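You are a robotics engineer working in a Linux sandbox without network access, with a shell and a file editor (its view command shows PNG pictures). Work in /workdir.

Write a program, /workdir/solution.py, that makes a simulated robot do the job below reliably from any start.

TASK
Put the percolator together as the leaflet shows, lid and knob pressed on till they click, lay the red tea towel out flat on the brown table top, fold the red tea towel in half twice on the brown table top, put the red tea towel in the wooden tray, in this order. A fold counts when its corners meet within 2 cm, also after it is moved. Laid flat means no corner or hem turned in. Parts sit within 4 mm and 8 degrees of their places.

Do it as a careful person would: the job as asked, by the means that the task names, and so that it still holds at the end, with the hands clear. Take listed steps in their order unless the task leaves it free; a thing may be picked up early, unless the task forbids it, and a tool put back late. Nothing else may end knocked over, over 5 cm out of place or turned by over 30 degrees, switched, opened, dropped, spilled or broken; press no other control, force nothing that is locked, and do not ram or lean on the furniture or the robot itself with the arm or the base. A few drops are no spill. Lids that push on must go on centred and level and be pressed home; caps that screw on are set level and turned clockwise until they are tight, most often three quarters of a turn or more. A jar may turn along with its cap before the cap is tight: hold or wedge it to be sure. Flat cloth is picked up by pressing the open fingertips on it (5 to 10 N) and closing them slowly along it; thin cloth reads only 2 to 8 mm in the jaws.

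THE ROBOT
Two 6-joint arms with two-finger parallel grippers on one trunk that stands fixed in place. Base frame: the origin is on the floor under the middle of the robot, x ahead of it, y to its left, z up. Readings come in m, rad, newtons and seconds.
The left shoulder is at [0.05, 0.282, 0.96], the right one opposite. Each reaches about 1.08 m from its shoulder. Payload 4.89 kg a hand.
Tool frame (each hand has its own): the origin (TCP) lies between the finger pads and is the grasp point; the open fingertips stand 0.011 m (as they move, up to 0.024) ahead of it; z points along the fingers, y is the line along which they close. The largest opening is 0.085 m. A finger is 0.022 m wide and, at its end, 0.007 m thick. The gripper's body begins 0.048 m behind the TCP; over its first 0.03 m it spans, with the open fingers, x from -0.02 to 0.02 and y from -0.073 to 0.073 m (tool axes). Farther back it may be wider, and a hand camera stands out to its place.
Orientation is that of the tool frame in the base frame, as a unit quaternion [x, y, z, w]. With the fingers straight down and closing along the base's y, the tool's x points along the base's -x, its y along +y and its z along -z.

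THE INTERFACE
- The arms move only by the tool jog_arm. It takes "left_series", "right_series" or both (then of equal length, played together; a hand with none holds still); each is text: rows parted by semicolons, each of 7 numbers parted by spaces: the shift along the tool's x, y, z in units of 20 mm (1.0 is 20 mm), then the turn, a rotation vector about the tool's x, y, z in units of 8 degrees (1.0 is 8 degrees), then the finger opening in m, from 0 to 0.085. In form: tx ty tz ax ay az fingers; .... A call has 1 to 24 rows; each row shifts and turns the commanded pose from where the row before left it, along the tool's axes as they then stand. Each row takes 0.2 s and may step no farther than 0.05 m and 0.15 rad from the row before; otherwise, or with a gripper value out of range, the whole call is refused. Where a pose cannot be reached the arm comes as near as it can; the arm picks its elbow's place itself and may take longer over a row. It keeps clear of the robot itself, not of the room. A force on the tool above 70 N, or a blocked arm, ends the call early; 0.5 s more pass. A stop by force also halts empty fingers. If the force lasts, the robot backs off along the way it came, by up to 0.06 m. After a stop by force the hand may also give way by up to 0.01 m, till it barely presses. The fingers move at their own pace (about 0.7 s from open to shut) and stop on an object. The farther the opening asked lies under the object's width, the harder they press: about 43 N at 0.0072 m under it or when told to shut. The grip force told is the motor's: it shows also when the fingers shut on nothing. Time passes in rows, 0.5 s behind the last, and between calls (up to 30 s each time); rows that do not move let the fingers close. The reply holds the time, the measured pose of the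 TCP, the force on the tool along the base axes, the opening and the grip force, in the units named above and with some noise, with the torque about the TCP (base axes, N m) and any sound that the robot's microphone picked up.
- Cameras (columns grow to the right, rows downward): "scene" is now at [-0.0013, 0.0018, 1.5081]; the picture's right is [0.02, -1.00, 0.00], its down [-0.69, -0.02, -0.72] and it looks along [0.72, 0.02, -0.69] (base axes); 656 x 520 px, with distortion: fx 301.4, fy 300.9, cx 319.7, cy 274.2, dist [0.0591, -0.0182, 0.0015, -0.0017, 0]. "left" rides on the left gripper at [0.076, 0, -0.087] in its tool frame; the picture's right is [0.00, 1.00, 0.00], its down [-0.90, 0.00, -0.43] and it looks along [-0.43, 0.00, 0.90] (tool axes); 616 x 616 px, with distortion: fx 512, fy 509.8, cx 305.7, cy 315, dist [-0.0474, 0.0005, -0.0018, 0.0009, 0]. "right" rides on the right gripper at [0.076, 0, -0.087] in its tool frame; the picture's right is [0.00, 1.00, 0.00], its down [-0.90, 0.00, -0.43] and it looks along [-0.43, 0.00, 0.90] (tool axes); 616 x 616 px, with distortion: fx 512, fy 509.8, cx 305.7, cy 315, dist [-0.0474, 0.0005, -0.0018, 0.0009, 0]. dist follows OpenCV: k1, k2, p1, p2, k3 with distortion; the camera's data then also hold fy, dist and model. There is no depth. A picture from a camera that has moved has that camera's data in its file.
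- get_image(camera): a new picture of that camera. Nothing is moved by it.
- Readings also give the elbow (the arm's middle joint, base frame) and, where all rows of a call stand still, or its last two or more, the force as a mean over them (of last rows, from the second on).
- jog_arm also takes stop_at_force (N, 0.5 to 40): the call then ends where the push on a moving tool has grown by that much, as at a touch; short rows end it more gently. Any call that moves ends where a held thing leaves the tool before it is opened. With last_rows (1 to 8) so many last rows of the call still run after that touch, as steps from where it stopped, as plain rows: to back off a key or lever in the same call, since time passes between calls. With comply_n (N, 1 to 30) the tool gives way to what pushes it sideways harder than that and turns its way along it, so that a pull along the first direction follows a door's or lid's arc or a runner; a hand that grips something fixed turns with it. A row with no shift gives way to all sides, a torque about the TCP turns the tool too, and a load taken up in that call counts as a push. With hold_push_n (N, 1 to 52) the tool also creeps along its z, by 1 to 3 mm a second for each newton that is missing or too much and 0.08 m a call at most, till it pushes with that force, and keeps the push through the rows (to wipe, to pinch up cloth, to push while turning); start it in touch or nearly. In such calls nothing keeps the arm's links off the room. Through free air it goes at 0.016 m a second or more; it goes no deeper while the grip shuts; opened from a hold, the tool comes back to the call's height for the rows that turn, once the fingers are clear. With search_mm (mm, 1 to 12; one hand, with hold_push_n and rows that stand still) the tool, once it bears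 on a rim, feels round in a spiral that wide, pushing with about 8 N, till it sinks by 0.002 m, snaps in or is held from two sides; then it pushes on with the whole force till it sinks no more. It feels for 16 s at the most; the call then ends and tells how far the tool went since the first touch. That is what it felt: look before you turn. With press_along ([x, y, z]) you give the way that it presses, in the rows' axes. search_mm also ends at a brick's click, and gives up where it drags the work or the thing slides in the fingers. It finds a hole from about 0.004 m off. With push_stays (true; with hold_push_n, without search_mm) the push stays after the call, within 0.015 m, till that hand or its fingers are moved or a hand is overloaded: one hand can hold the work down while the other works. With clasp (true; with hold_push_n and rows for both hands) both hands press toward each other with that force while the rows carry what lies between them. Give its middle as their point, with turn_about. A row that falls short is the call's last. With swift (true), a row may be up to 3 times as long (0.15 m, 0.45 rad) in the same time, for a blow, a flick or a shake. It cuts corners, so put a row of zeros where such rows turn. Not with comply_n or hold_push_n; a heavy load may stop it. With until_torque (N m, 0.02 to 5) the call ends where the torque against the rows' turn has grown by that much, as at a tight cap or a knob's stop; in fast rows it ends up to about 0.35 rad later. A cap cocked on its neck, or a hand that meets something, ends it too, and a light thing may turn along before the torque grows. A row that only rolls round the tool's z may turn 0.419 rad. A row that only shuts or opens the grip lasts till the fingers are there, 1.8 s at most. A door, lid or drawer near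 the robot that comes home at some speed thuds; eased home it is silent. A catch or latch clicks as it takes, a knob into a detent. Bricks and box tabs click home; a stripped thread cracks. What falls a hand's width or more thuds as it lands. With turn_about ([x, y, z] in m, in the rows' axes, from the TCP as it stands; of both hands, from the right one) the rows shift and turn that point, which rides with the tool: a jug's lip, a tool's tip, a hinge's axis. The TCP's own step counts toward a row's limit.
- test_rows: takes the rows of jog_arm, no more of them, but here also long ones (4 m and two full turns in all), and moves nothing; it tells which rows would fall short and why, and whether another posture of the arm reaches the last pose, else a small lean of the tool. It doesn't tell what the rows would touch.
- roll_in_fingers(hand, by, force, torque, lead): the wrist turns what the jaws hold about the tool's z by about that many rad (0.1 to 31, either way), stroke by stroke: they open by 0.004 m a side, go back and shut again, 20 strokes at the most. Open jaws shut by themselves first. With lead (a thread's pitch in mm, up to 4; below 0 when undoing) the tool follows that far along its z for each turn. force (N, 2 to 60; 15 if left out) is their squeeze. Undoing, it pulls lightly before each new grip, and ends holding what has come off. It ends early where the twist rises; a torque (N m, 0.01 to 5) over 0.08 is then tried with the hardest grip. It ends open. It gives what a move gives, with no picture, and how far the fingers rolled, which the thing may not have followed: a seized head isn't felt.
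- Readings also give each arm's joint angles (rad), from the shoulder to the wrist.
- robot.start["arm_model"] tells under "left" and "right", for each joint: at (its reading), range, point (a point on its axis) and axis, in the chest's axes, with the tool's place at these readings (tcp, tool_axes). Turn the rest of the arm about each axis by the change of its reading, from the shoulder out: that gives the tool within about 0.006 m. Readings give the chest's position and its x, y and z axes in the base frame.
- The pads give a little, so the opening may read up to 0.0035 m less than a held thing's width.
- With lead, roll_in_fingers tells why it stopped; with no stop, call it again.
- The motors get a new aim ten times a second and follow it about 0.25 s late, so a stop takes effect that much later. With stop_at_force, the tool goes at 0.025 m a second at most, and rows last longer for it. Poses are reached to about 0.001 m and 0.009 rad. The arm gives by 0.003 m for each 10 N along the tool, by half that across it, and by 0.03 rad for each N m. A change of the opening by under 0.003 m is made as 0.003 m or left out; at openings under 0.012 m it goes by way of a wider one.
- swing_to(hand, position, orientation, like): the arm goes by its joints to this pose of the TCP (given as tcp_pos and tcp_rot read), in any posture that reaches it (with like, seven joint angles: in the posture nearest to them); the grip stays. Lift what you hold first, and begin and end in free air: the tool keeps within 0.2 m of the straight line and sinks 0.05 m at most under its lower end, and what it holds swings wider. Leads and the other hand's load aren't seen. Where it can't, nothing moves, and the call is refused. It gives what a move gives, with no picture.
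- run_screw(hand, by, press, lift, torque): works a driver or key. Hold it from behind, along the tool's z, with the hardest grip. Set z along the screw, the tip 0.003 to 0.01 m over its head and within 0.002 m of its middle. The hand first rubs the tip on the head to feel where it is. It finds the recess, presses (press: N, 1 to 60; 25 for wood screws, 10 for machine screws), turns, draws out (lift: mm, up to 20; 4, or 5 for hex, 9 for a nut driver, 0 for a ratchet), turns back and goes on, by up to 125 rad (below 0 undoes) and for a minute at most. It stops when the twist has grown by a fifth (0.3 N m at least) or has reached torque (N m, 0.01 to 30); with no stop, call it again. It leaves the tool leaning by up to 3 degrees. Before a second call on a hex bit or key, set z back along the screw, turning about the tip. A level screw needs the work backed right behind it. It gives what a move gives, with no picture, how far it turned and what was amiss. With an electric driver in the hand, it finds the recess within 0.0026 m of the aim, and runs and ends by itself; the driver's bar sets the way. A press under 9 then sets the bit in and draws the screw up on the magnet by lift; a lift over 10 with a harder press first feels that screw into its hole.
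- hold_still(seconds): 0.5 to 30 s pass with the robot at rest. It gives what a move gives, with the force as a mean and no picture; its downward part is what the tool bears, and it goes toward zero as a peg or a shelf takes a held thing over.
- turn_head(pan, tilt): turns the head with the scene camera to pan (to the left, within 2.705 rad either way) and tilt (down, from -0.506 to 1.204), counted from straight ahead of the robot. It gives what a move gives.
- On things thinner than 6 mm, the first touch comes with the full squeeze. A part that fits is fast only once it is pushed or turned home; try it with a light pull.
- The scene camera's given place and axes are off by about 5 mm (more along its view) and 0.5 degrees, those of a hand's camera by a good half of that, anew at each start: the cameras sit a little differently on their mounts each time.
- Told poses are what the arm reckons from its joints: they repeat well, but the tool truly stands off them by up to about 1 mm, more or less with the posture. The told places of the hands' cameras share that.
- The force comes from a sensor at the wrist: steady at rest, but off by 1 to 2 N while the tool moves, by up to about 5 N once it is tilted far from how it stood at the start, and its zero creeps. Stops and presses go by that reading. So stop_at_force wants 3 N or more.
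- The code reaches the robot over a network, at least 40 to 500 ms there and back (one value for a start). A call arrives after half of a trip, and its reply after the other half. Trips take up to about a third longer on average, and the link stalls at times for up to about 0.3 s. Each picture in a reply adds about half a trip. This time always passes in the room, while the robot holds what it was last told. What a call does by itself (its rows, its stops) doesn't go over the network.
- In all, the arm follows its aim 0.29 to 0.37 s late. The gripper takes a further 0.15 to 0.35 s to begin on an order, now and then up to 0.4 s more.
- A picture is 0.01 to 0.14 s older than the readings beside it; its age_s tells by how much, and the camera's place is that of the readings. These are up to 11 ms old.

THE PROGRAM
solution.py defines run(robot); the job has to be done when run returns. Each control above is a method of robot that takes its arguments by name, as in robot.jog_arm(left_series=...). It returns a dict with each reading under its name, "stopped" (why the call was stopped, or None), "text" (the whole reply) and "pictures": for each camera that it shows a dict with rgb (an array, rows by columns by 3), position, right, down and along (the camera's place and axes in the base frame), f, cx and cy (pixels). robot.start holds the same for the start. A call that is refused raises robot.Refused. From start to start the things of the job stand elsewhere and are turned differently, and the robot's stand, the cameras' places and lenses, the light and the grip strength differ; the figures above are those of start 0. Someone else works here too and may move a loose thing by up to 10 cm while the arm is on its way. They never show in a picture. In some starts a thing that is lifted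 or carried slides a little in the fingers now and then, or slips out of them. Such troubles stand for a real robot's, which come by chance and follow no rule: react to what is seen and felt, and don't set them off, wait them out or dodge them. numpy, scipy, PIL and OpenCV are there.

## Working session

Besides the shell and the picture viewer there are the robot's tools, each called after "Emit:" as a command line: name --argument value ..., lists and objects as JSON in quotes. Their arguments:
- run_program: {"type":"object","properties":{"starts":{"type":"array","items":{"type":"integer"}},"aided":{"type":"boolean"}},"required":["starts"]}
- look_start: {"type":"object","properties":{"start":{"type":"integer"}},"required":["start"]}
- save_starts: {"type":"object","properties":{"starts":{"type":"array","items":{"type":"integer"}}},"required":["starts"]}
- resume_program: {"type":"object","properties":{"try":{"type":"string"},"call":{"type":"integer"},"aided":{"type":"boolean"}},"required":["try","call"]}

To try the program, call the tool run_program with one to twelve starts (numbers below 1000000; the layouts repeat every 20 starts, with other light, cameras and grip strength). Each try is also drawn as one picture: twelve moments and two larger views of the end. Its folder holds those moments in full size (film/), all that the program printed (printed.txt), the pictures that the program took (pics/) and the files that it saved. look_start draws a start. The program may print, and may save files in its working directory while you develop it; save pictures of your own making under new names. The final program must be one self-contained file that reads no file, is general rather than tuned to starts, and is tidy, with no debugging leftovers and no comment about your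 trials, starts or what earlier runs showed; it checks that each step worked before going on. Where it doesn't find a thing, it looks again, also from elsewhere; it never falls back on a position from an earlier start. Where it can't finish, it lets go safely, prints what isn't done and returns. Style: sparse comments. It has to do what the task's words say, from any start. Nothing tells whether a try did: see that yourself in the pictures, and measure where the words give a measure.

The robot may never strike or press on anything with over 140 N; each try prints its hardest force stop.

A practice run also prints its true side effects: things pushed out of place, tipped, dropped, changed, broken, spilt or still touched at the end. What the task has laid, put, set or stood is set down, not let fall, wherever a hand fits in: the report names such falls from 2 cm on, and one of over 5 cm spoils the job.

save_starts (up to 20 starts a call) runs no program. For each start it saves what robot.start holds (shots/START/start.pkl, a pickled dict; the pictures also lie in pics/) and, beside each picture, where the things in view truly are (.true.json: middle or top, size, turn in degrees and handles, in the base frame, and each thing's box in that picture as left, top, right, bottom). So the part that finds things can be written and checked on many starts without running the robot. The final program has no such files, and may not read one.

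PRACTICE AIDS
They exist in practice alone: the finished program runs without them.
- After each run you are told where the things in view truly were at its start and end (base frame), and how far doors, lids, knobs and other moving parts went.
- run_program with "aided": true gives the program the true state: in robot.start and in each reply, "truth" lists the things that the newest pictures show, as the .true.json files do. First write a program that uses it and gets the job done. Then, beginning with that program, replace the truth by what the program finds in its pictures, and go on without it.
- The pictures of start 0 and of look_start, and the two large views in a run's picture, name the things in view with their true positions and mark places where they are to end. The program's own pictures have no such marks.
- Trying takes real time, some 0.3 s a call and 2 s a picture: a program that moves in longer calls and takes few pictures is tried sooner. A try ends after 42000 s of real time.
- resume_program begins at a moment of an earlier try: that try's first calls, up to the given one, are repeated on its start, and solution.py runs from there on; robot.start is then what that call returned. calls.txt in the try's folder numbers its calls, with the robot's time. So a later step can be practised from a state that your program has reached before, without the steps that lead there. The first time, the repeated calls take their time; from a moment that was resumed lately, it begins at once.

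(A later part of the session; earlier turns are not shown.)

```bash
cd /workdir && cat src/g_towel.py
```

```text
# Handling cloth

SPAN, INSET, FLAP, HOLDS = 0.044, 0.013, 0.045, 0.001
# spot: where the jaws shut; sweep: how far they travel to it while they shut; R: the tool's axes; span: the opening before;
# rise: how much higher the inner finger stands than the outer one, which travels
Pinch = namedtuple("Pinch", "spot sweep R span rise")


    """The towel has to be looked at anew."""


def flat3(xy):
    return np.r_[xy[:2], 0.0]


def facing(camera_side, lean=0.0):
    """Fingers down with the camera toward this side, leaning by lean away from it."""
    return tool(heading(-np.asarray(camera_side)), lean)


def on_tips(xy, R, height, width=0.0):
    """The TCP's place for the fingertips at this place and height over the table."""
    return at(xy - R[:2, 2] * tip_ahead(width), height + tip_drop(R, width))


def trailing(R, way, degrees):
    """The tool tipped so that its fingertips lag behind on this way."""
    return turn(flat3(left_of(way)), degrees) @ R


def shutting(pinch, share, height):
    """The tool's pose when this share of the pinch is made."""
    tilt = np.arcsin(np.clip(pinch.rise / (pinch.span * (1 - share) + 0.01), -0.35, 0.35))
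    R = trailing(pinch.R, -pinch.sweep, np.degrees(tilt))
    return on_tips(pinch.spot - pinch.sweep * (1 - share), R, height, pinch.span * (1 - share)), R


class ClothHands:
    def __init__(self, rig, posts):
        self.rig, self.hands, self.posts = rig, (rig.left, rig.right), posts
        self.tray, self.tray_from_afar, self.centre, self.holders = None, None, np.array([0.88, 0.1]), []

    @property
    def free(self):
        return [hand for hand in self.hands if hand not in self.holders]

    def fly(self, goals):
        """Takes the free hands to their poses from above; one that has none gets out of the way."""
        routes = {}
        for hand in self.free:
            pos, R, width = goals.get(hand) or (at((0.6, 0.45 * hand.side), 0.36), tool(), OPEN)
            height = 0.22 if min(pos[1], hand.pos[1]) < self.posts[0][1] + 0.2 else 0.12
            routes[hand] = [hand.leaning(at(hand.pos, max(hand.pos[2] - TABLE, height)), hand.R),
                            (*hand.leaning(at(pos, max(pos[2] - TABLE, height)), R), width), (pos, R)]
        if routes and not self.rig.glide(routes):
            for hand in self.free:
                hand.move((hand.pos + [-0.02, 0.08 * hand.side, 0.05],), hand.leaning(at((0.62, 0.4 * hand.side), 0.3), tool()))
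            raise Again("the way was blocked")

    def overlook(self, centre):
        x = np.clip(centre[0] - 0.075, 0.66, 0.72)
        R = tool(0, np.clip(np.degrees(np.arctan((centre[0] - 0.075 - x) / 0.47)), 0, 25))
        y = np.clip(centre[1], -0.15, 0.25)
        self.fly({hand: (*hand.leaning(at((x, y + 0.13 * hand.side), 0.38), R), OPEN) for hand in self.free})
        return [hand.look() for hand in self.free]

    def survey(self):
        for retry in (self.centre, (0.78, 0.0), (0.95, 0.1), (0.85, 0.35), (0.8, -0.2)):
            sight = see_towel(self.overlook(retry))
            if sight and not sight.whole and not self.holders:
                sight = see_towel(self.overlook(sight.centre))
            if sight:
                self.centre = sight.centre
                log("sight", sight.whole, sight.centre, [(t.at.round(3).tolist(), round(t.angle), round(t.score, 2)) for t in sight.tips], TRUTH("red tea towel"))
                return sight
        raise Trouble("the towel was not found")

    def find_tray(self):
        """Notes where the tray stands; gives the view of it."""
        self.tray_from_afar = guess = see_tray(self.rig.scene())
        for x, y in ([guess.centre] if guess else []) + [(0.87, 0.42), (0.87, 0.62), (0.87, 0.25)]:
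            self.fly({self.rig.left: (at((min(x - 0.1, 0.76), y), 0.36), tool(0, 8), OPEN)})
            view = self.rig.left.look()
            self.tray = see_tray(view)
            if self.tray:
                return view
        raise Trouble("the tray was not found")

    def tray_has_moved(self):
        """Follows the tray with the head's camera, which tells a change of place better than the place itself."""
        was, now = self.tray_from_afar or self.tray, see_tray(self.rig.scene())
        if now is None or min(norm(now.centre - was.centre), norm(now.centre - self.tray.centre)) < (0.015 if self.tray_from_afar else 0.045):
            return False
        error = self.tray.centre - was.centre
        self.tray, self.tray_from_afar = now._replace(centre=now.centre + error * (norm(error) < 0.045)), now
        return True

    def rim(self):
        corners = corners_of(self.tray)
        return np.vstack([np.linspace(a, b, 30) for a, b in zip(corners, np.roll(corners, 1, 0))])

    def room(self, depth=1.0):
        """The span of y in which the hands are clear of the percolator and of the tray, up to this x."""
        rim = self.rim()
        return self.posts[0][1] + 0.16, min(rim[rim[:, 0] < depth, 1].min(initial=1) - 0.03, 0.3)

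    def obstacles(self):
        return self.posts + [(*p, 0.002, 0.03) for p in self.rim()]

    def fits(self, hand, pinch):
        posts = self.obstacles() + [(*pinch.spot, 5, -0.006)]
        first, last = shutting(pinch, 0, 0), shutting(pinch, 1, 0)
        return (min(pinch.spot[0], (pinch.spot - 2 * pinch.sweep)[0]) > FRONT + 0.016
                and min(clearance(*first, pinch.span, posts), clearance(*last, 0, posts)) > 0.003
                and hand.reaches((first[0] + UP * 0.1, first[1]), first, last))

    def aim(self, hand, spot, sweep, sides, span=SPAN, leans=(0, 10, -10, 20, -20, 30, -30), rise=0):
        """A pinch there that the hand can make, with its camera toward one of these sides."""
        options = (Pinch(spot, sweep, facing(side, lean), span, rise) for lean in leans for side in sides)
        return next((pinch for pinch in options if self.fits(hand, pinch)), None)

    def level(self, pinches):
        """Rocks the open jaws on the cloth, to feel how much higher it lies under the inner finger."""
        def rock(rises):
            rows = {}
            for hand, p in pinches.items():
                pos, R = shutting(p._replace(rise=rises[hand]), 0, 0)
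                spin = Rot.from_matrix(hand.R.T @ R).as_rotvec()
                rows[hand] = [(hand.pos + flat3(pos - hand.pos) * s, hand.R @ Rot.from_rotvec(spin * s).as_matrix(), p.span)
                              for s in np.minimum(np.arange(1, 10) / 3, 1)]
            self.rig.play(rows, hold_push_n=7)
            return {hand: hand.pos[2] + 0.0001 * hand.force[2] - tip_drop(hand.R, p.span) for hand, p in pinches.items()}

        outer, inner = rock(dict.fromkeys(pinches, 0.006)), rock(dict.fromkeys(pinches, -0.005))
        rises = {}
        for hand, p in pinches.items():
            rise = np.clip(inner[hand] - outer[hand], -0.005, 0.006)
            rises[hand] = next((r for r in (rise, rise / 2, rise / 4) if hand.reaches(shutting(p._replace(rise=r), 1, 0.02))), 0)
        log("level", [round(r * 1000, 1) for r in rises.values()], [round((z - TABLE) * 1000, 1) for z in outer.values()])
        rock(rises)
        return {hand: p._replace(rise=rises[hand]) for hand, p in pinches.items()}

    def shut(self, pinches, push, start):
        """Presses the fingertips on the cloth and shuts them along it; the fingers follow their orders two rows after the arm."""
        rows = {}
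        for hand, p in pinches.items():
            first = np.clip(1 - hand.width / p.span, 0, 1)
            shares = np.r_[[first] * start, np.linspace(first, 1, 10)[1:], 1, 1, 1]
            lift = UP * (hand.pos - shutting(p, first, -0.002 * first)[0])[2]
            poses = [shutting(p, made, -0.002 * made) for made in shares]
            rows[hand] = [(pos + lift, R, p.span * (1 - asked)) for (pos, R), asked in zip(poses, shares[2:])]
        return self.rig.play(rows, hold_push_n=push)

    def come_down(self, pinches, sight):
        """Brings the open fingertips down to the cloth, if it still lies as it was seen."""
        self.fly({hand: (*shutting(p, 0, 0.07), p.span) for hand, p in pinches.items()})
        if any(has_moved(sight, hand.look(), p.spot) for hand, p in pinches.items()):
            raise Again("the towel was moved")
        self.rig.glide({hand: [shutting(p, 0, 0.007)] for hand, p in pinches.items()}, speed=0.07)

    def pinch(self, pinches, sight, push=7):
        """Pinches the cloth up; True if each of these hands holds it."""
        self.come_down(pinches, sight)
        SHOT("over", pinches)
        if any(p.sweep.any() for p in pinches.values()):
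            pinches = self.level(pinches)
        for start in (8, 4, 4):
            if self.shut(pinches, push, start):
                break
        SHOT("shut", pinches)
        self.rig.glide({hand: [(hand.pos + UP * (0.006 + 0.0005 * push), None, 0)] for hand in pinches}, speed=0.05)
        SHOT("lifted", pinches)
        self.holders += [hand for hand in pinches if hand.width > HOLDS]
        return all(hand in self.holders for hand in pinches)

    def carry(self, routes, **options):
        """Moves the hands that hold the towel, and makes sure that they still do."""
        arrived = self.rig.glide(routes, **options)
        held = [hand for hand in self.holders if hand.width > HOLDS]
        if held != self.holders:
            self.holders = held
            raise Again("the towel slipped")
        return arrived

    def lead(self, routes, speed):
        if not self.carry(routes, speed=speed):
            raise Again("the way was blocked")

    def hang(self, ends, upright, way, run, height, lean):
        """Lifts the towel and wheels it round to where a lay along this way begins."""
        axes = {hand: trailing(upright[hand], way, lean) for hand in ends}
        first, last = np.array([hand.pos for hand in ends]), np.array([on_tips(end - way * run, axes[hand], height) for hand, end in ends.items()])
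        before, after = first - first.mean(0), last - last.mean(0)
        spin = (heading(after[0]) - heading(before[0]) + 180) % 360 - 180
        routes = {hand: [hand.leaning(hand.pos + UP * 0.04, hand.R)] for hand in ends}
        for s, risen in ((0.2, 0.6), (0.45, 1), (0.7, 1), (1, 1)):
            places = (1 - s) * (first.mean(0) + before @ turn(UP, spin * s).T) + s * (last.mean(0) + after @ turn(UP, spin * (s - 1)).T)
            places[:, 2] = first[:, 2] + (last - first)[:, 2] * risen
            for i, hand in enumerate(ends):
                R = axes_of((1 - s) * hand.angles(first[i], hand.R) + s * hand.angles(last[i], axes[hand]))
                routes[hand].append(hand.leaning(places[i], R))
        self.lead(routes, 0.15)
        self.rig.wait()
        SCENE("hung", ends)

    def stretch(self):
        """Draws the hands apart till the cloth is taut; gives their distance."""
        left, right = self.hands
        spare = (0.45 - norm(left.pos - right.pos)) / 2
        self.carry({hand: [(hand.pos + Y * hand.side * spare,)] for hand in self.hands}, speed=0.01, ease=0, stop_at_force=4)
        log("taut", norm(left.pos - right.pos), left.force, right.force)
        return norm(left.pos - right.pos)

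    def sweep(self, ends, upright, way, steps, speed=0.12):
        """Leads the hands along the way to their ends; a step is (distance before the end, height, lean)."""
        def pose(hand, back, height, lean):
            R = trailing(upright[hand], way, lean)
            return on_tips(ends[hand] - way * back, R, height), R

        self.lead({hand: [pose(hand, *step) for step in steps] for hand in ends}, speed)

    def let_go(self, hands, side=None, width=0.035):
        """Opens the jaws, toward this side alone if one is given, and draws the hands back."""
        if hands:
            SHOT("down", hands)
            aside = {hand: 0 * UP if side is None else hand.R[:, 1] * np.sign(hand.R[:2, 1] @ side) * width / 2 for hand in hands}
            self.rig.play({hand: [(hand.pos + aside[hand] * s, hand.R, width * s) for s in (0.25, 0.5, 0.75, 1, 1, 1)] for hand in hands})
            self.holders = [hand for hand in self.holders if hand not in hands]
            SHOT("opened", hands)
            self.rig.glide({hand: [(hand.pos - 0.055 * hand.R[:, 2],)] for hand in hands}, speed=0.07)

    def stroke_off(self, ends, upright, way):
        """Lets go of a hem with the outer fingers pressed on it, and strokes it out along the way."""
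        steps = [(0, -20, 0)] * 3 + [(0.001 * i, lean, 0) for i, lean in enumerate((-13, -6, 0, 6, 12), 1)]
        steps += [(0.005 + FLAP * s, 12, SPAN * min(1, 2 * s)) for s in np.linspace(0, 1, 13)[1:]]
        rows = {hand: [] for hand in ends}
        for hand, end in ends.items():
            for on, lean, width in steps:
                R = trailing(upright[hand], way, lean)
                rows[hand].append((on_tips(end + way * (on - width / 2) + Y[:2] * hand.side * 0.06 * on, R, 0.004, width), R, width))
        SHOT("down", ends)
        self.holders = []
        self.rig.play(rows, hold_push_n=4)
        SHOT("smoothed", ends)
        self.rig.glide({hand: [(hand.pos + UP * 0.04,)] for hand in ends}, speed=0.06)

    def iron(self, edge, out):
        """Holds the cloth down with one finger, and strokes out over its edge with the other."""
        strokes = ((hand, self.aim(hand, edge - 0.052 * out, -span / 2 * out, (left_of(out), -left_of(out)), span, rise=-0.001))
                   for span in (0.082, 0.07, 0.058) for hand in sorted(self.hands, key=lambda h: -h.side * edge[1]))
        hand, stroke = next((pair for pair in strokes if pair[1]), (None, None))
        log("iron", edge, out, stroke and stroke.span)
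        if stroke:
            self.fly({hand: (*shutting(stroke, 1, 0.06), 0)})
            hand.move(shutting(stroke, 1, 0.006), speed=0.07)
            SHOT("anchored", [hand])
            shares = np.r_[[1] * 6, np.linspace(1, 0, 15)[1:], 0, 0, 0, 0]
            self.rig.play({hand: [(*shutting(stroke, made, 0.006), stroke.span * (1 - asked)) for made, asked in zip(shares, shares[2:])]},
                          hold_push_n=4)
            SHOT("swept", [hand])
            hand.shift(UP * 0.05, speed=0.06)
```

```bash
cd /workdir && cat src/a_geo.py src/b_eye.py src/d_rig.py src/z_run.py
```

```text
"""Puts the percolator together, then spreads the tea towel, folds it twice and lays it in the tray."""
from collections import namedtuple
from contextlib import suppress

import cv2
import numpy as np
from scipy import ndimage as ndi
from scipy.spatial.transform import Rotation as Rot

TABLE, FRONT = 0.74, 0.6
X, Y, UP = np.eye(3)
DOWN = np.diag([-1.0, 1.0, -1.0])
OPEN = 0.085


class Trouble(Exception):
    pass


def norm(v):
    return np.linalg.norm(v, axis=-1)


def unit(v):
    v = np.asarray(v, float)
    return v / (norm(v)[..., None] + 1e-12)


def cross(a, b):
    return a[..., 0] * b[..., 1] - a[..., 1] * b[..., 0]


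def left_of(v):
    return np.stack([-v[..., 1], v[..., 0]], -1)


def heading(v):
    return np.degrees(np.arctan2(v[1], v[0]))


def toward(degrees):
    a = np.radians(degrees)
    return np.stack([np.cos(a), np.sin(a)], -1)


def at(xy, height=0.0):
    return np.array([xy[0], xy[1], TABLE + height])


def turn(axis, degrees):
    return Rot.from_rotvec(np.radians(degrees) * unit(axis)).as_matrix()


def tool(yaw=0.0, lean=0.0, roll=0.0):
    """Fingers down, tipped by lean toward the heading yaw, and rolled about their own line."""
    return turn(UP, yaw) @ turn(Y, -lean) @ turn(UP, roll) @ DOWN


def tip_ahead(width):
    return np.sqrt(0.0575 ** 2 - (width / 2 - 0.0055) ** 2) - 0.033


def tip_drop(R, width):
    """How far the lowest point of the rounded fingertips lies under the TCP."""
    return -R[2, 2] * (tip_ahead(width) - 0.004) + 0.004 + 0.007 * abs(R[2, 0]) + (width / 2 + 0.006) * abs(R[2, 1])


class Chain:
    """An arm's kinematics."""

    def __init__(self, model, chest):
        self.used = [i for i, a in enumerate(model["axis"]) if np.any(a)]
        self.zero, self.range, point, axis = (np.array(model[k], float)[self.used] for k in ("at", "range", "point", "axis"))
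        self.point, self.axis = point + chest, unit(axis)
        self.tcp = np.array(model["tcp"]) + chest
        self.axes = Rot.from_matrix(np.array(model["tool_axes"]).T).as_matrix()

    def forward(self, q):
        R, t, points, axes = np.eye(3), np.zeros(3), [], []
        for T, p, a in zip(Rot.from_rotvec(self.axis * (q - self.zero)[:, None]).as_matrix(), self.point, self.axis):
            points.append(R @ p + t)
            axes.append(R @ a)
            t, R = t + R @ (p - T @ p), R @ T
        return R @ self.tcp + t, R @ self.axes, np.array(points), np.array(axes)

    def solve(self, pos, R, q):
        """Joint angles near q for the pose, or None where it is out of reach or close to a singular posture."""
        for _ in range(25):
            p0, R0, points, axes = self.forward(q)
            miss = np.r_[pos - p0, 0.3 * Rot.from_matrix(R @ R0.T).as_rotvec()]
            J = np.vstack([np.cross(axes, p0 - points).T, 0.3 * axes.T])
            if norm(miss) < 5e-4:
                return q if abs(q[2]) > 0.3 and abs(np.sin(q[4])) > 0.3 else None
            step = np.linalg.solve(J.T @ J + 1e-4 * np.eye(len(q)), J.T @ miss)
            q = np.clip(q + step * min(1, 0.4 / np.abs(step).max()), self.range[:, 0] + 0.06, self.range[:, 1] - 0.06)
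        return None


# Cameras

MOUNT_AT = np.array([0.0764, 0.0, -0.0868])
MOUNT = turn(Y, -25.48) @ turn(UP, 90)


def sample(image, uv):
    flat = uv.reshape(-1, 2).astype(np.float32)
    grid = np.pad(flat, ((0, -len(flat) % 512), (0, 0))).reshape(-1, 512, 2)
    out = cv2.remap(image, grid, None, cv2.INTER_LINEAR, borderMode=cv2.BORDER_REPLICATE)
    return out.reshape(-1, *image.shape[2:])[:len(flat)].reshape(*uv.shape[:-1], *image.shape[2:])


class View:
    def __init__(self, picture):
        self.rgb = np.ascontiguousarray(picture["rgb"])
        self.pos = np.array(picture["position"], float)
        self.R = Rot.from_matrix(np.array([picture[k] for k in ("right", "down", "along")], float).T).as_matrix()
        self.K = np.array([[picture["f"], 0, picture["cx"]], [0, picture.get("fy", picture["f"]), picture["cy"]], [0, 0, 1.0]])
        self.dist = np.array(picture.get("dist", np.zeros(5)), float)
        self.tone = cv2.GaussianBlur(np.sqrt(self.rgb.astype(np.float32) + 4), (0, 0), 0.8)
        self.mask = np.pad(np.full(np.subtract(self.rgb.shape[:2], 6), 255, np.uint8), 3)

    def project(self, points):
        c = (np.asarray(points, float) - self.pos) @ self.R
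        x, y = (np.clip(c[..., i] / np.maximum(c[..., 2], 1e-3), -1.7, 1.7) for i in (0, 1))
        k1, k2, p1, p2, k3 = self.dist
        r = x * x + y * y
        near = np.minimum(r, 2.5)
        gain = 1 + near * (k1 + near * (k2 + near * k3))
        u, v = x * gain + 2 * p1 * x * y + p2 * (r + 2 * x * x), y * gain + p1 * (r + 2 * y * y) + 2 * p2 * x * y
        return np.stack([self.K[0, 0] * u + self.K[0, 2], self.K[1, 1] * v + self.K[1, 2]], -1)

    def sees(self, uv):
        return sample(self.mask, uv) > 200

    def hide(self, points, margin=0):
        hull = cv2.convexHull(self.project(points).round().astype(np.int32))
        cv2.fillConvexPoly(self.mask, hull, 0)
        if margin:
            cv2.polylines(self.mask, [hull], True, 0, 2 * margin)

    def normals(self, points, tangents):
        uv = self.project(points)
        return uv, -left_of(unit(self.project(points + 1e-4 * tangents) - uv))

    def steps(self, uv, normals, polarity, span=0.7):
        d = sample(self.tone, uv + normals * span) - sample(self.tone, uv - normals * span)
        return np.where(polarity == 0, np.sqrt((d * d).mean(-1)), np.maximum(0, polarity * d.mean(-1)))


def fit_edges(view, model, guess, spread, reaches=(5, 3, 1.5, 1.5)):
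    """Moves a model's edges (points, tangents, polarities) onto the picture's; gives its parameters and the share found."""
    x, spread, share = np.array(guess, float), np.array(spread, float), 0.0
    for reach in reaches:
        points, tangents, polarity = model(x)
        uv, n = view.normals(points, tangents)
        off = np.arange(-reach - 0.5, reach + 0.51, 0.5)
        s = view.steps(uv[:, None] + off[:, None] * n[:, None], n[:, None], polarity[:, None])
        peak = (s[:, 1:-1] >= s[:, :-2]) & (s[:, 1:-1] > s[:, 2:])
        i, k = np.arange(len(s)), (peak * s[:, 1:-1] * np.exp(-0.5 * (off[1:-1] / reach) ** 2)).argmax(1) + 1
        before, top, after = s[i, k - 1], s[i, k], s[i, k + 1]
        seen = view.sees(uv)
        good = seen & peak[i, k - 1] & (top > 0.2)
        if good.sum() < 8:
            return x, 0.0
        aim = uv + (off[k] + 0.25 * good * (before - after) / np.minimum(before - 2 * top + after, -1e-6))[:, None] * n

        def miss(y):
            return ((view.project(model(y)[0]) - aim) * n).sum(1)

        J = np.stack([(miss(x + e * 1e-3) - miss(x)) * 1e3 for e in np.diag(spread)], 1)
        for _ in range(6):
            r = miss(x)
            w = good * np.minimum(top, 0.8) / (1 + (r / (0.35 * reach)) ** 2) ** 2
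            x = x - spread * np.linalg.solve(J.T @ (J * w[:, None]) + np.eye(len(x)), J.T @ (w * r) + (x - guess) / spread)
        share = (good & (np.abs(miss(x)) < 1.0)).sum() / max(seen.sum(), 0.4 * len(seen))
    return x, share


def pad_edges():
    """The edges of the open finger pads, in the tool frame."""
    face, joint, back, near, far, tip, heel, nose = 0.0425, 0.04397, 0.04909, 0.011, -0.01086, 0.01093, -0.0265, 0.00913
    lines = [((near, joint, -0.0245), (near, joint, 0.004), -1, 16), ((near, back, 0.004), (near, back, -0.0245), 0, 16),
             ((far, face, -0.0245), (far, face, 0.004), 1, 16), ((-0.005, face, tip), (0.005, face, tip), 1, 8),
             ((near, 0.048, heel), (near, 0.045, heel), -1, 8), ((0.01, 0.0435, nose), (0.01, 0.048, nose), 0, 8)]
    rows = [(*(p * [1, side, 1]), *(unit(np.subtract(b, a)) * [1, side, 1]), polarity * side)
            for side in (1, -1) for a, b, polarity, count in lines for p in np.linspace(a, b, count)]
    return np.array(rows)[:, :3], np.array(rows)[:, 3:6], np.array(rows)[:, 6]


def camera_seat(picture):
    """Where the hand's camera truly sits on the tool, from where it sees the open pads; None if they don't show well."""
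    view = View(picture)
    view.pos, view.R = MOUNT_AT, MOUNT
    points, tangents, polarity = pad_edges()
    grid = np.arange(-0.0108, 0.011, 0.0006)
    shifts = np.stack(np.meshgrid(grid, grid, grid[::2]), -1).reshape(-1, 3)
    _, n = view.normals(points, tangents)
    score = np.minimum(view.steps(view.project(points[::3] + shifts[:, None]), n[::3], polarity[::3], 2.0), 1.2).mean(1)
    x, share = fit_edges(view, lambda y: (Rot.from_rotvec(y[3:]).apply(points) + y[:3], tangents, polarity),
                         np.r_[shifts[score.argmax()], 0, -0.0032, 0], [0.01] * 3 + [0.005] * 3)
    back = turn(Y, -0.18) @ Rot.from_rotvec(-x[3:]).as_matrix()
    return (back @ (MOUNT_AT - x[:3]), back @ MOUNT) if share > 0.75 else None


def box(xs, ys, zs):
    return np.array([(x, y, z) for x in xs for y in ys for z in zs])


def hand_view(picture, seat, width):
    view = View(picture)
    view.tool_R = view.R @ MOUNT.T
    view.tool_pos = view.pos - view.tool_R @ MOUNT_AT
    view.pos, view.R = view.tool_pos + view.tool_R @ seat[0], view.tool_R @ seat[1]
    y, tip = width / 2, tip_ahead(width)
    pad = box((-0.011, 0.011), (y, y + 0.0066), (tip - 0.002, tip - 0.038))
    link = np.vstack([box((-0.007, 0.007), (y + 0.006, y + 0.013), [tip - 0.007]),
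                      box((-0.013, 0.013), (y + 0.002, y + 0.016), (tip - 0.036, tip - 0.07))])
    knuckle = np.vstack([box((-0.014, 0.014), (y + 0.01, y + 0.033), [tip - 0.045]), box((-0.014, 0.014), (y + 0.01, 0.07), [-0.058])])
    for side in (1, -1):
        for piece in (pad, link, knuckle):
            view.hide(view.tool_pos + (piece * [1, side, 1]) @ view.tool_R.T, 4)
    return view


def chroma(rgb, blur=1.0):
    x = np.log(cv2.GaussianBlur(rgb.astype(np.float32), (0, 0), blur) + 4)
    return x[..., 0] - x[..., 1], x[..., 1] - x[..., 2], x.mean(2)


# Moving the robot

def axes_of(angles):
    return Rot.from_rotvec(angles[:3], degrees=True).as_matrix() @ tool(angles[3])


class Rig:
    def __init__(self, robot):
        self.robot, self.reply, self.snaps = robot, robot.start, 0
        self.left, self.right = Hand(self, "left"), Hand(self, "right")

    def play(self, paths, **options):
        """Sends rows of (place, axes, opening) for one hand or both; True if nothing stopped them."""
        last = {hand: (hand.pos, hand.R) for hand in paths}
        count = len(next(iter(paths.values())))
        size = int(np.ceil(count / np.ceil(count / 24)))
        for first in range(0, count, size):
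            series = {}
            for hand, path in paths.items():
                rows = []
                for pos, R, hand.asked in path[first:first + size]:
                    pos0, R0 = last[hand]
                    spin = Rot.from_matrix(R0.T @ R).as_rotvec(degrees=True)
                    rows.append(" ".join("%.5f" % v for v in (*(R0.T @ (pos - pos0) / 0.02), *(spin / 8), hand.asked)))
                    last[hand] = pos, R
                series[hand.name + "_series"] = "; ".join(rows)
            self.reply = self.robot.jog_arm(**series, **options)
            self.snaps += "snap" in self.reply["text"]
            if self.reply["stopped"] or "out of reach" in self.reply["text"]:
                return False
        return True

    def glide(self, routes, speed=0.22, ease=0.4, **options):
        """Leads the hands together through their waypoints (place, axes, opening); what is None or left out stays."""
        knots = {}
        for hand, route in routes.items():
            knots[hand] = [(hand.pos, hand.R, hand.asked)]
            for stop in route:
                knots[hand].append(tuple(old if new is None else new for old, new in zip(knots[hand][-1], (*stop, None, None))))
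        poses = {hand: np.array([np.r_[pos, hand.angles(pos, R)] for pos, R, _ in k]) for hand, k in knots.items()}
        steps = np.diff(list(poses.values()), axis=1)
        legs = np.maximum(norm(steps[..., :3]) / speed, (norm(steps[..., 3:6]) + np.abs(steps[..., 6])) / 40).max(0) + 1e-3
        count = int(np.ceil((legs.sum() + ease) / 0.2))
        pace = np.minimum(1, np.minimum(np.arange(count) + 0.5, count - 0.5 - np.arange(count)) * 0.2 / max(ease, 1e-3))
        pace = pace if pace.sum() * 0.2 >= legs.sum() else np.ones(count)
        along = np.interp(np.cumsum(pace) / pace.sum() * legs.sum(), np.r_[0, np.cumsum(legs)], np.arange(len(legs) + 1))
        paths = {hand: [] for hand in routes}
        for hand, k in poses.items():
            for s in along:
                i = min(int(s), len(legs) - 1)
                x = k[i] + (k[i + 1] - k[i]) * (s - i)
                paths[hand].append((x[:3], axes_of(x[3:]), knots[hand][i + 1][2]))
        return self.play(paths, **options)

    def wait(self, seconds=0.5):
        self.reply = self.robot.hold_still(seconds=seconds)

    def scene(self):
        return View(self.robot.get_image(camera="scene")["pictures"]["scene"])


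class Hand:
    def __init__(self, rig, name):
        self.rig, self.name, self.asked = rig, name, OPEN
        self.side = 1 if name == "left" else -1
        self.chain = Chain(rig.reply["arm_model"][name], np.array(rig.reply["chest position"]))
        self.seat = camera_seat(rig.reply["pictures"][name])

    def reading(self, key):
        return np.array(self.rig.reply[self.name + "_" + key], float)

    pos = property(lambda self: self.reading("tcp_pos"))
    R = property(lambda self: Rot.from_quat(self.reading("tcp_rot")).as_matrix())
    width = property(lambda self: float(self.reading("width")))
    force = property(lambda self: self.reading("contact_force"))

    def look(self):
        picture = self.rig.robot.get_image(camera=self.name)["pictures"][self.name]
        if self.seat is None and self.width > OPEN - 0.001:
            self.seat = camera_seat(picture)
        return hand_view(picture, self.seat or (MOUNT_AT, MOUNT), self.width)

    def bearing(self, xy):
        return heading(np.asarray(xy[:2]) - self.chain.point[0, :2])

    def angles(self, pos, R):
        """The axes as a tilt (rotation vector) after a yaw, in degrees; the yaw is counted the way the wrist gets there."""
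        tilt = Rot.align_vectors([R[:, 2]], [-UP])[0]
        middle = self.bearing(pos) + 10 * self.side
        return np.r_[tilt.as_rotvec(degrees=True), middle + (heading(tilt.inv().apply(-R[:, 0])) - middle + 180) % 360 - 180]

    def reaches(self, *poses):
        q = self.reading("joint angles")[self.chain.used]
        for pos, R in poses:
            roll = self.side * (self.angles(pos, R)[3] - self.bearing(pos)) - 10
            q = self.chain.solve(pos, R, np.r_[q[:5], np.radians(roll)])
            if q is None or abs(roll) > 168:
                return False
        return True

    def leaning(self, pos, R):
        """The pose, with the fingers tipped away from the shoulder as far as the reach asks."""
        axis = np.r_[-left_of(toward(self.bearing(pos))), 0]
        tipped = [turn(axis, lean) @ R for lean in range(0, 50, 8)]
        return pos, next((T for T in tipped if self.reaches((pos, T))), tipped[-1])

    def move(self, *route, **options):
        return self.rig.glide({self: route}, **options)

    def shift(self, by, **options):
        return self.move((self.pos + by,), **options)

    def settle(self, pos, R):
        self.move((pos, R), speed=0.12)
        if norm(self.pos - pos) > 0.0012:
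            self.move((pos, R), speed=0.12, ease=0.2)

    def feel(self, pos, speed=0.025, force=4):
        """Goes straight toward pos; True if it got there without a touch."""
        return self.move((pos,), speed=speed, ease=0, stop_at_force=force)

    def bear(self, force):
        """Rises or sinks a little, till the wrist reads this upward force; True if it does."""
        for _ in range(3):
            extra = self.force[2] - force
            if abs(extra) < 1.2:
                break
            self.shift(UP * 0.00055 * extra, speed=0.03, ease=0.2)
        return abs(self.force[2] - force) < 1.5

    def grip(self, width):
        self.rig.play({self: [(self.pos, self.R, width)]})
        return self.width


def run(robot):
    rig = Rig(robot)
    worker = percolator = Assembly(rig)
    undone = ["the percolator is put together", "the towel lies folded in the tray", "the percolator is back in its place"]
    try:
        percolator.run()
        home = percolator.make_room()
        log("STATE", percolator.places[POT.name].tolist(), percolator.spout)
        undone.pop(0)
        worker = Towel(rig, percolator.pot_posts())
        worker.run()
        undone.pop(0)
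        worker.fly({})
        worker = percolator
        percolator.slide(home)
        print("Done.")
    except (Trouble, Again, robot.Refused) as why:
        print("Stopped: %s. Not done: %s." % (why, "; ".join(undone)))
        with suppress(Trouble, Again, robot.Refused):
            worker.put_down()
    with suppress(robot.Refused):
        rig.glide({hand: [hand.leaning(at(hand.pos, max(hand.pos[2] - TABLE, 0.3)), hand.R)] for hand in (rig.left, rig.right)})
```

```bash
cd /workdir && cat src/f_cloth.py; cat t28.py; cat t29.py; cat t25.py
```

```text
# Seeing the towel and the tray

PLAN_AT, PLAN_SIZE = np.array([FRONT + 0.008, -0.55]), (600, 1350)
TRAY, LENGTH, WIDTH = (0.286, 0.216), 0.417, 0.277
Tip = namedtuple("Tip", "at edges angle score")
Sight = namedtuple("Sight", "mask seen whole centre tips views")
Oblong = namedtuple("Oblong", "centre along length width")


def on_plan(pixels):
    return np.asarray(pixels, float)[..., ::-1] * 0.001 + PLAN_AT


def on_plan_box(lo, hi):
    return tuple(slice(*np.clip((np.array([a, b]) - origin) * 1000, 0, None).astype(int)) for a, b, origin in zip(lo, hi, PLAN_AT))


def plan_of(view, height=0.0):
    """The picture as seen from straight above, a pixel to the millimetre, and where it shows anything."""
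    rows, columns = np.mgrid[0:PLAN_SIZE[0]:5, 0:PLAN_SIZE[1]:5] + 2
    uv = view.project(np.dstack([on_plan(np.dstack([columns, rows])), np.full(rows.shape, TABLE + height)]))
    uv = cv2.resize(uv.astype(np.float32), PLAN_SIZE[::-1])
    return cv2.remap(view.rgb, uv, None, cv2.INTER_LINEAR), cv2.remap(view.mask, uv, None, cv2.INTER_NEAREST) > 0


def disk(radius):
    return cv2.getStructuringElement(cv2.MORPH_ELLIPSE, (2 * radius + 1, 2 * radius + 1))


def opened(mask, radius):
    return cv2.morphologyEx(mask.astype(np.uint8), cv2.MORPH_OPEN, disk(radius))


def contour(mask):
    return max(cv2.findContours(mask.astype(np.uint8), cv2.RETR_EXTERNAL, cv2.CHAIN_APPROX_NONE)[0], key=cv2.contourArea)


def filled(mask):
    return cv2.drawContours(np.zeros(mask.shape, np.uint8), [contour(mask)], 0, 1, -1) > 0


def against_wood(rgb, seen):
    """Redness, yellowness and lightness over those of the table top, and where that shows."""
    layers = np.array(chroma(rgb))
    wood = seen & (layers[1] - 0.3 * layers[0] > np.percentile((layers[1] - 0.3 * layers[0])[seen], 50))
    for _ in range(3):
        red, yellow, light = layers - np.median(layers[:, wood][:, ::7], 1)[:, None, None]
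        wood = seen & (np.abs(yellow - 0.3 * red) < 0.12) & (np.abs(red) < 0.17)
    return red, yellow, light, wood


def cloth_mask(rgb, seen):
    """The towel's red checks, and the pale stripes and hems beside them."""
    red, yellow, light, wood = against_wood(rgb, seen)
    hue = yellow - 0.3 * red
    checks = opened(seen & (red > 0.2) & (hue < -0.15) & (light > -0.6), 2)
    if checks.sum() < 600:
        return np.zeros_like(seen), red
    near = cv2.distanceTransform(1 - checks, cv2.DIST_L2, 3) < 28
    weight = np.where(near, 0.05, 1).astype(np.float32) * wood

    def spread(image):
        return cv2.resize(cv2.GaussianBlur(cv2.resize(image, None, fx=0.125, fy=0.125, interpolation=cv2.INTER_AREA), (0, 0), 4), PLAN_SIZE[::-1])

    cut = 0.55 * np.median(hue[checks > 0]) + 0.45 * spread(hue * weight) / (spread(weight) + 1e-6)
    mask = opened(seen & near & (hue < cut) & (red > -0.62) & ((light > -0.25) | (red > -0.1)), 1)
    count, labels = cv2.connectedComponents(cv2.morphologyEx(mask, cv2.MORPH_CLOSE, disk(2)))
    votes = np.bincount(labels[checks > 0], minlength=count)[1:]
    return (filled(labels == votes.argmax() + 1) if count > 1 else np.zeros_like(seen)), red


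def outline(mask):
    """Points a millimetre apart round the mask, in pixels."""
    c = ndi.gaussian_filter1d(contour(mask)[:, 0].astype(float), 1.2, axis=0, mode="wrap")
    c = np.vstack([c, c[:1]])
    t = np.r_[0, np.cumsum(norm(np.diff(c, axis=0)))]
    return np.stack([np.interp(np.arange(0, t[-1]), t, c[:, i]) for i in (0, 1)], 1)


def slope_of(image):
    return cv2.Sobel(image, cv2.CV_32F, 1, 0, ksize=5) + 1j * cv2.Sobel(image, cv2.CV_32F, 0, 1, ksize=5)


def weave_of(slopes):
    """The checks' direction as a complex number with four times its angle; the longer, the clearer it is."""
    return (np.abs(slopes) ** 2 * np.exp(4j * np.angle(slopes))).sum() / ((np.abs(slopes) ** 2).sum() + 1e-9)


def find_tips(mask, seen, redness):
    """The outline's sharp points, scored by how much they look like a corner of the weave."""
    c = outline(mask)
    before, after = unit(c - np.roll(c, 12, 0)), unit(np.roll(c, -12, 0) - c)
    bend = np.degrees(np.arctan2(np.sign(cross(c, np.roll(c, -1, 0)).sum()) * cross(before, after), (before * after).sum(1)))
    slope = slope_of(redness)
    inner = np.argwhere(cv2.erode(mask.astype(np.uint8), disk(4)))
    room = cv2.distanceTransform(seen.astype(np.uint8), cv2.DIST_L2, 3)
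    tips = []
    for i in np.flatnonzero((bend > 40) & (bend == ndi.maximum_filter1d(bend, 21, mode="wrap"))):
        sides = [c[(i + way * np.arange(5, 30)) % len(c)] for way in (1, -1)]
        middles = [side.mean(0) for side in sides]
        fits = [np.linalg.svd(side - middle, full_matrices=False) for side, middle in zip(sides, middles)]
        edges = [vt[0] * np.sign(vt[0] @ (middle - c[i])) for (_, _, vt), middle in zip(fits, middles)]
        angle = np.degrees(np.arccos(np.clip(edges[0] @ edges[1], -1, 1)))
        if not 15 < angle < 140 or room[int(c[i, 1]), int(c[i, 0])] < 8:
            continue
        point = middles[0] + edges[0] * cross(middles[1] - middles[0], edges[1]) / cross(*edges)
        blunt, wavy = norm(point - c[i]), max(s[1] for _, s, _ in fits) / 5
        weave = weave_of(slope[tuple(inner[norm(inner - c[i, ::-1]) < 48].T)])
        square = min((weave * np.exp(-4j * np.arctan2(e[1], e[0]))).real for e in edges)
        score = square - abs(angle - 90) / 40 - max(0, wavy - 0.3) / 2 - max(0, blunt - 2.5) / 8
        tips.append(Tip(on_plan(point if blunt < 6 else c[i]), [e[::-1] for e in edges], angle, score))
    return sorted(tips, key=lambda tip: -tip.score)


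def points_of(mask):
    return on_plan(np.argwhere(mask)[:, ::-1])


def blunt_tip(sight, way):
    """The towel's farthest point along this way, taken for a poor corner."""
    points = points_of(sight.mask)
    reach = points @ unit(way)
    return Tip(points[reach > reach.max() - 0.002].mean(0), list(toward(heading(way) + np.array([135, 225]))), 90, -0.5)


def see_towel(views, height=0.0):
    """What these views together show of the towel, or None."""
    mask, seen, redness = np.ones(PLAN_SIZE, bool), np.zeros(PLAN_SIZE, bool), np.zeros(PLAN_SIZE, np.float32)
    for view in views:
        rgb, shown = plan_of(view, height)
        cloth, red = cloth_mask(rgb, shown)
        mask &= cloth | ~shown
        seen |= shown
        redness[shown] = red[shown]
    mask = opened(mask & seen, 1)
    if mask.sum() < 1000:
        return None
    mask = filled(mask)
    whole = not (cv2.dilate(mask.astype(np.uint8), disk(3)) & ~seen).any()
    seen[0] = False
    return Sight(mask, seen, whole, on_plan(np.argwhere(mask).mean(0)[::-1]), find_tips(mask, seen, redness), views)


def oblong(mask):
    a, b, c, _ = on_plan(cv2.boxPoints(cv2.minAreaRect(contour(mask))))
    long, short = sorted((b - a, c - b), key=norm, reverse=True)
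    return Oblong((a + c) / 2, unit(long), norm(long), norm(short))


def corners_of(shape, margin=0.0):
    along, across = shape.along * (shape.length / 2 + margin), left_of(shape.along) * (shape.width / 2 + margin)
    return shape.centre + np.array([along + across, along - across, -along - across, across - along])


def has_moved(sight, view, spot):
    """Whether the towel's outline round this spot is no longer where it was seen."""
    rgb, shown = plan_of(view)
    near = on_plan_box(spot - 0.07, spot + 0.07)
    red, yellow, _ = chroma(rgb[near])
    was, both = sight.mask[near].astype(np.uint8), (shown & sight.seen)[near]
    hue = cv2.blur(yellow - 0.3 * red, (5, 5))
    inside, outside = hue[both & (cv2.erode(was, disk(12)) > 0)], hue[both & (cv2.dilate(was, disk(12)) == 0)]
    if min(len(inside), len(outside)) < 300:
        return False
    cut = (np.percentile(inside, 30) + np.percentile(outside, 70)) / 2
    wrong = max((inside > cut).mean(), (outside < cut).mean())
    log("moved?", round(wrong, 2), round(np.median(inside), 2), round(np.median(outside), 2), len(inside), len(outside))
    return wrong > 0.4


def midline(mask):
    """The near and the far end of the line that halves the towel, square to the two sides that it crosses."""
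    shape = oblong(mask)
    along = max((shape.along, -shape.along, left_of(shape.along), -left_of(shape.along)), key=lambda v: v[0])
    points = points_of(mask)
    centre = points.mean(0)
    u, v = (points - centre) @ along, (points - centre) @ left_of(along)
    inner, middle = np.abs(v) < v.max() - 0.02, u[np.abs(v) < 0.025]
    along = unit(along - np.polyfit(v[inner], u[inner], 1)[0] * left_of(along))
    return [centre + along * (middle.mean() + side * len(middle) * 1e-6 / 0.05 / 2) for side in (-1, 1)]


def span_at(mask, point, line, ahead):
    """The middle and the half of the towel's span across this line at the point, as measured a little ahead of it."""
    points = points_of(mask) - point
    across = points[np.abs(points @ line - ahead) < 0.01] @ left_of(line)
    return point + left_of(line) * across.mean(), len(across) * 1e-6 / 0.02 / 2


def share_shown(sight):
    return sight.mask.sum() * 1e-6 / LENGTH / WIDTH


def is_square(tip, least=-0.15):
    return tip.score > least and abs(tip.angle - 90) < 20


def four_corners(sight):
    """The tips at the near left, near right, far left and far right of a towel that lies mostly open from left to right, or None."""
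    shape = oblong(sight.mask)
    if share_shown(sight) < 0.6 or shape.length < 0.33 or abs(shape.along[1]) < 0.8:
        return None
    left = shape.along * np.sign(shape.along[1])
    blunt = [blunt_tip(sight, side * left + near * left_of(left)) for near in (1, -1) for side in (1, -1)]
    return [max([b] + [tip for tip in sight.tips if norm(tip.at - b.at) < 0.03], key=lambda tip: tip.score) for b in blunt]


def lies_flat(sight):
    """Whether the towel shows at its full size, square, and with four clean corners."""
    tips = sight.whole and four_corners(sight)
    if not tips:
        return False
    a, b, c, d = (tip.at for tip in tips)
    log("flat?", round(share_shown(sight), 3), norm([a - b, c - d, a - c, b - d, a - d, b - c]), [(round(t.angle), round(t.score, 2)) for t in tips], TRUTH("red tea towel"))
    return (share_shown(sight) > 0.94 and norm([a - b, c - d]).min() > LENGTH - 0.014 and norm([a - c, b - d]).min() > WIDTH - 0.014
            and abs(norm(a - d) - norm(b - c)) < 0.02 and all(is_square(tip, -0.45) for tip in tips))


def turned_in(sight, all_round):
    """For each near corner, or each of all four, that is turned in: the place where the outline ends there, and the way out."""
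    tips = four_corners(sight)
    if not tips or share_shown(sight) < 0.7:
        return []
    shape, points, found = oblong(sight.mask), points_of(sight.mask), []
    left = shape.along * np.sign(shape.along[1])
    for i, tip in enumerate(tips if all_round else tips[:2]):
        along, across = left * (1, -1)[i % 2], left_of(left) * (1, -1)[i // 2]
        corner = tip.at if is_square(tip) else shape.centre + along * shape.length / 2 + across * shape.width / 2
        short = [not is_square(tip) or is_square(other) and norm(tip.at - other.at) < size - 0.014
                 for other, size in ((tips[i ^ 1], LENGTH), (tips[i ^ 2], WIDTH * all_round))]
        out, inner = unit(along * short[0] + across * short[1]), corner - 0.02 * (along + across)
        line = (points - inner)[np.abs(cross(points - inner, out)) < 0.004] @ out
        if any(short) and len(line):
            found.append((inner + out * line.max(), out))
    return found


def is_folded(sight, length, width):
    """Whether the outline is a clean oblong of the size that the fold should leave."""
    shape = oblong(sight.mask)
    extra = np.array([shape.length - length, shape.width - width])
    fill = sight.mask.sum() * 1e-6 / shape.length / shape.width
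    log("folded?", extra * 1000, round(fill, 3), SPANS(sight), TRUTH("red tea towel"), MEET())
    return sight.whole and -0.022 < extra.min() and extra.max() < 0.018 and fill > 0.87


def see_tray(view):
    """The place where a tray's outline best covers the pale wood in the picture, or None."""
    rgb, seen = plan_of(view, 0.02)
    red, yellow, light, _ = against_wood(rgb, seen)
    pale = np.clip((light - 0.2) * 8, -1, 1) * seen
    pale = cv2.resize(np.where((yellow - 0.3 * red > -0.14) & (red < 0.05), pale, np.minimum(pale, 0)).astype(np.float32),
                      None, fx=1 / 3, fy=1 / 3, interpolation=cv2.INTER_AREA)
    offsets = (np.dstack(np.mgrid[-70:71, -70:71])) * 0.003
    best, tray = 0.3, None
    for along in toward(np.arange(-90, 90, 3)):
        outside = np.maximum(np.abs(offsets @ along) - TRAY[0] / 2, np.abs(offsets @ left_of(along)) - TRAY[1] / 2)
        rim = np.where(np.abs(outside) < 0.025, -np.sign(outside), 0.2 * (outside < 0)).astype(np.float32)
        score = cv2.filter2D(pale, -1, rim / np.abs(rim).sum(), borderType=cv2.BORDER_CONSTANT)
        _, top, _, pixel = cv2.minMaxLoc(score)
        if top > best:
            best, tray = top, Oblong(on_plan(np.array(pixel) * 3 + 1), along, *TRAY)
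    if tray is None:
        return None

    def moved(by):
        return Oblong(tray.centre + by[:2], toward(heading(tray.along) + np.degrees(by[2])), *TRAY)

    def rim_edges(by):
        corners = corners_of(moved(by))
        points = np.vstack([np.linspace(a, b, 24)[2:-2] for a, b in zip(corners, np.roll(corners, 1, 0))])
        tangents = np.repeat(unit(np.roll(corners, 1, 0) - corners), 20, 0)
        return np.c_[points, np.full(80, TABLE + 0.034)], np.c_[tangents, np.zeros(80)], np.ones(80)

    by, share = fit_edges(view, rim_edges, np.zeros(3), [0.02, 0.02, 0.05], (18, 10, 5, 3))
    log("tray", tray.centre, best, moved(by), share)
    return moved(by) if share > 0.4 else tray


def far_edge(view):
    """The middle (x, y) and the heading of the towel's far edge; zeros if it doesn't show."""
    mask, _ = cloth_mask(*plan_of(view))
    columns = np.flatnonzero(mask.sum(0) > 0.6 * mask.sum(0).max())[12:-12]
    if len(columns) < 100:
        return np.zeros(3)
    x, y = on_plan(np.c_[columns, len(mask) - mask[::-1, columns].argmax(0)]).T
    return np.array([x.mean(), y.mean(), -np.degrees(np.polyfit(y, x, 1)[0])])
exec(open('sv.py').read().split("if __name__")[0])
ims=[];labels=[]
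for d in sorted(glob.glob('runs/%s_start*'%sys.argv[1])):
    run=d[5:]; ev=events(run)
    for i,e in enumerate(ev):
        if e['what']!='turned': continue
        dn=ev[i+1]; K=dn['K']; lo=K[np.argsort(K[:,2])[:2]]; k=lo[:,:2].mean(0); out=[]
        for f,side in zip(dn['pics'],(1,-1)):
            v=view_of(run,f,0.003); s=see_towel([v],0.003); exp=k-np.array([0,0.207*(side<0)])
            if s is None: out.append(None); continue
            t=min(s.tips,key=lambda t:norm(t.at-exp)) if s.tips else None
            b=blunt_tip(s,(1,side))
            out.append((t and (np.round((t.at-exp)*1000,1).tolist(),round(t.angle),round(float(t.score),1)),np.round((b.at-exp)*1000,1).tolist()))
            im=plan_pic([v],K,s); r,c=int(PLAN_SIZE[0]-1-(exp[0]-PLAN_AT[0])*1000)-120,int(PLAN_SIZE[1]-1-(exp[1]-PLAN_AT[1])*1000)-480
            ims.append(np.pad(im,((100,100),(100,100),(0,0)))[r+30:r+230,c:c+200]); labels.append(run[-3:]+'lr'[side<0])
        print(run[-3:],out)
mont(ims,6,'v/a.png',1.3,labels=labels)
exec(open('sv.py').read().split("if __name__")[0])
for run,n in (('041_start55',272),('041_start55',306),('040_start55',None)):
    fs=sorted(glob.glob('runs/%s/pics/*scene.png'%run)); f=fs[0] if n is None else 'runs/%s/pics/%d_scene.png'%(run,n)
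    v=View(load(f)); m,_=cloth_mask(*plan_of(v)); p,l=far_edge(m); print(f,p,heading(l),m.sum())
for n in (258,304):
    vs=[view_of('041_start55',glob.glob('runs/041_start55/pics/%d_*.png'%k)[0]) for k in (n,n+1)]
    s=see_towel(vs); p,l=far_edge(s.mask); a,b=midline(s.mask); print(p,heading(l),b,heading(b-a))
# t25.py RUNNO: upper pair relative to lower pair in the packet's frame (fold direction, toward the open end), per stage
import sys,re,ast,numpy as np,glob
np.set_printoptions(suppress=True,linewidth=200,precision=0)
for d in sorted(glob.glob('runs/%s_start*'%sys.argv[1])):
    ev=[]
    for l in open(d+'/log.txt'):
        m=re.search(r"'own_corners': (\[\[.*?\]\])",l)
        if m: ev.append((float(l.split()[0]),l.split()[1],np.array(ast.literal_eval(m.group(1)))*1000,l))
        elif ' tray ' in l and 'along' in l: tray=np.array([float(x) for x in re.search(r'along=array\(\[(.*?)\]',l).group(1).split(',')]); tray*=np.sign(tray[0])
    for i,e in enumerate(ev):
        if e[1]!='turned': continue
        up=np.argsort(-e[2][:,2])[:2]; lo=[j for j in range(4) if j not in up]
        dr=next(x for x in ev[i::-1] if x[1]=='drawn'); up=up[np.argsort(-dr[2][up,2])]
        hx=float(re.search(r'array\(\[ ?([\d.]+)',e[3]).group(1))*1000
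        out=['D=%.0f'%(e[2][lo,0].mean()-hx)]
        def rel(c,f,o): b=c[lo].mean(0); return ' '.join('(%3d %3d z%2d)'%((c[j]-b)[:2]@f,(c[j]-b)[:2]@o,c[j,2]-740) for j in up)
        s=next(x for x in ev[i:] if x[1]=='sight'); out.append('rel '+rel(s[2],[1,0],[0,1]))
        fs=[x for x in ev[i:] if x[1]=='folded?'][:2]
        if fs: out.append('swiv '+rel(fs[0][2],[0,1],[-1,0]))
        if len(fs)>1: out.append('tray '+rel(fs[1][2],[-tray[1],tray[0]],-tray)+' max %.0f'%max(np.linalg.norm(a-b) for a in fs[1][2] for b in fs[1][2]))
        print(d[-3:],' | '.join(out))
```

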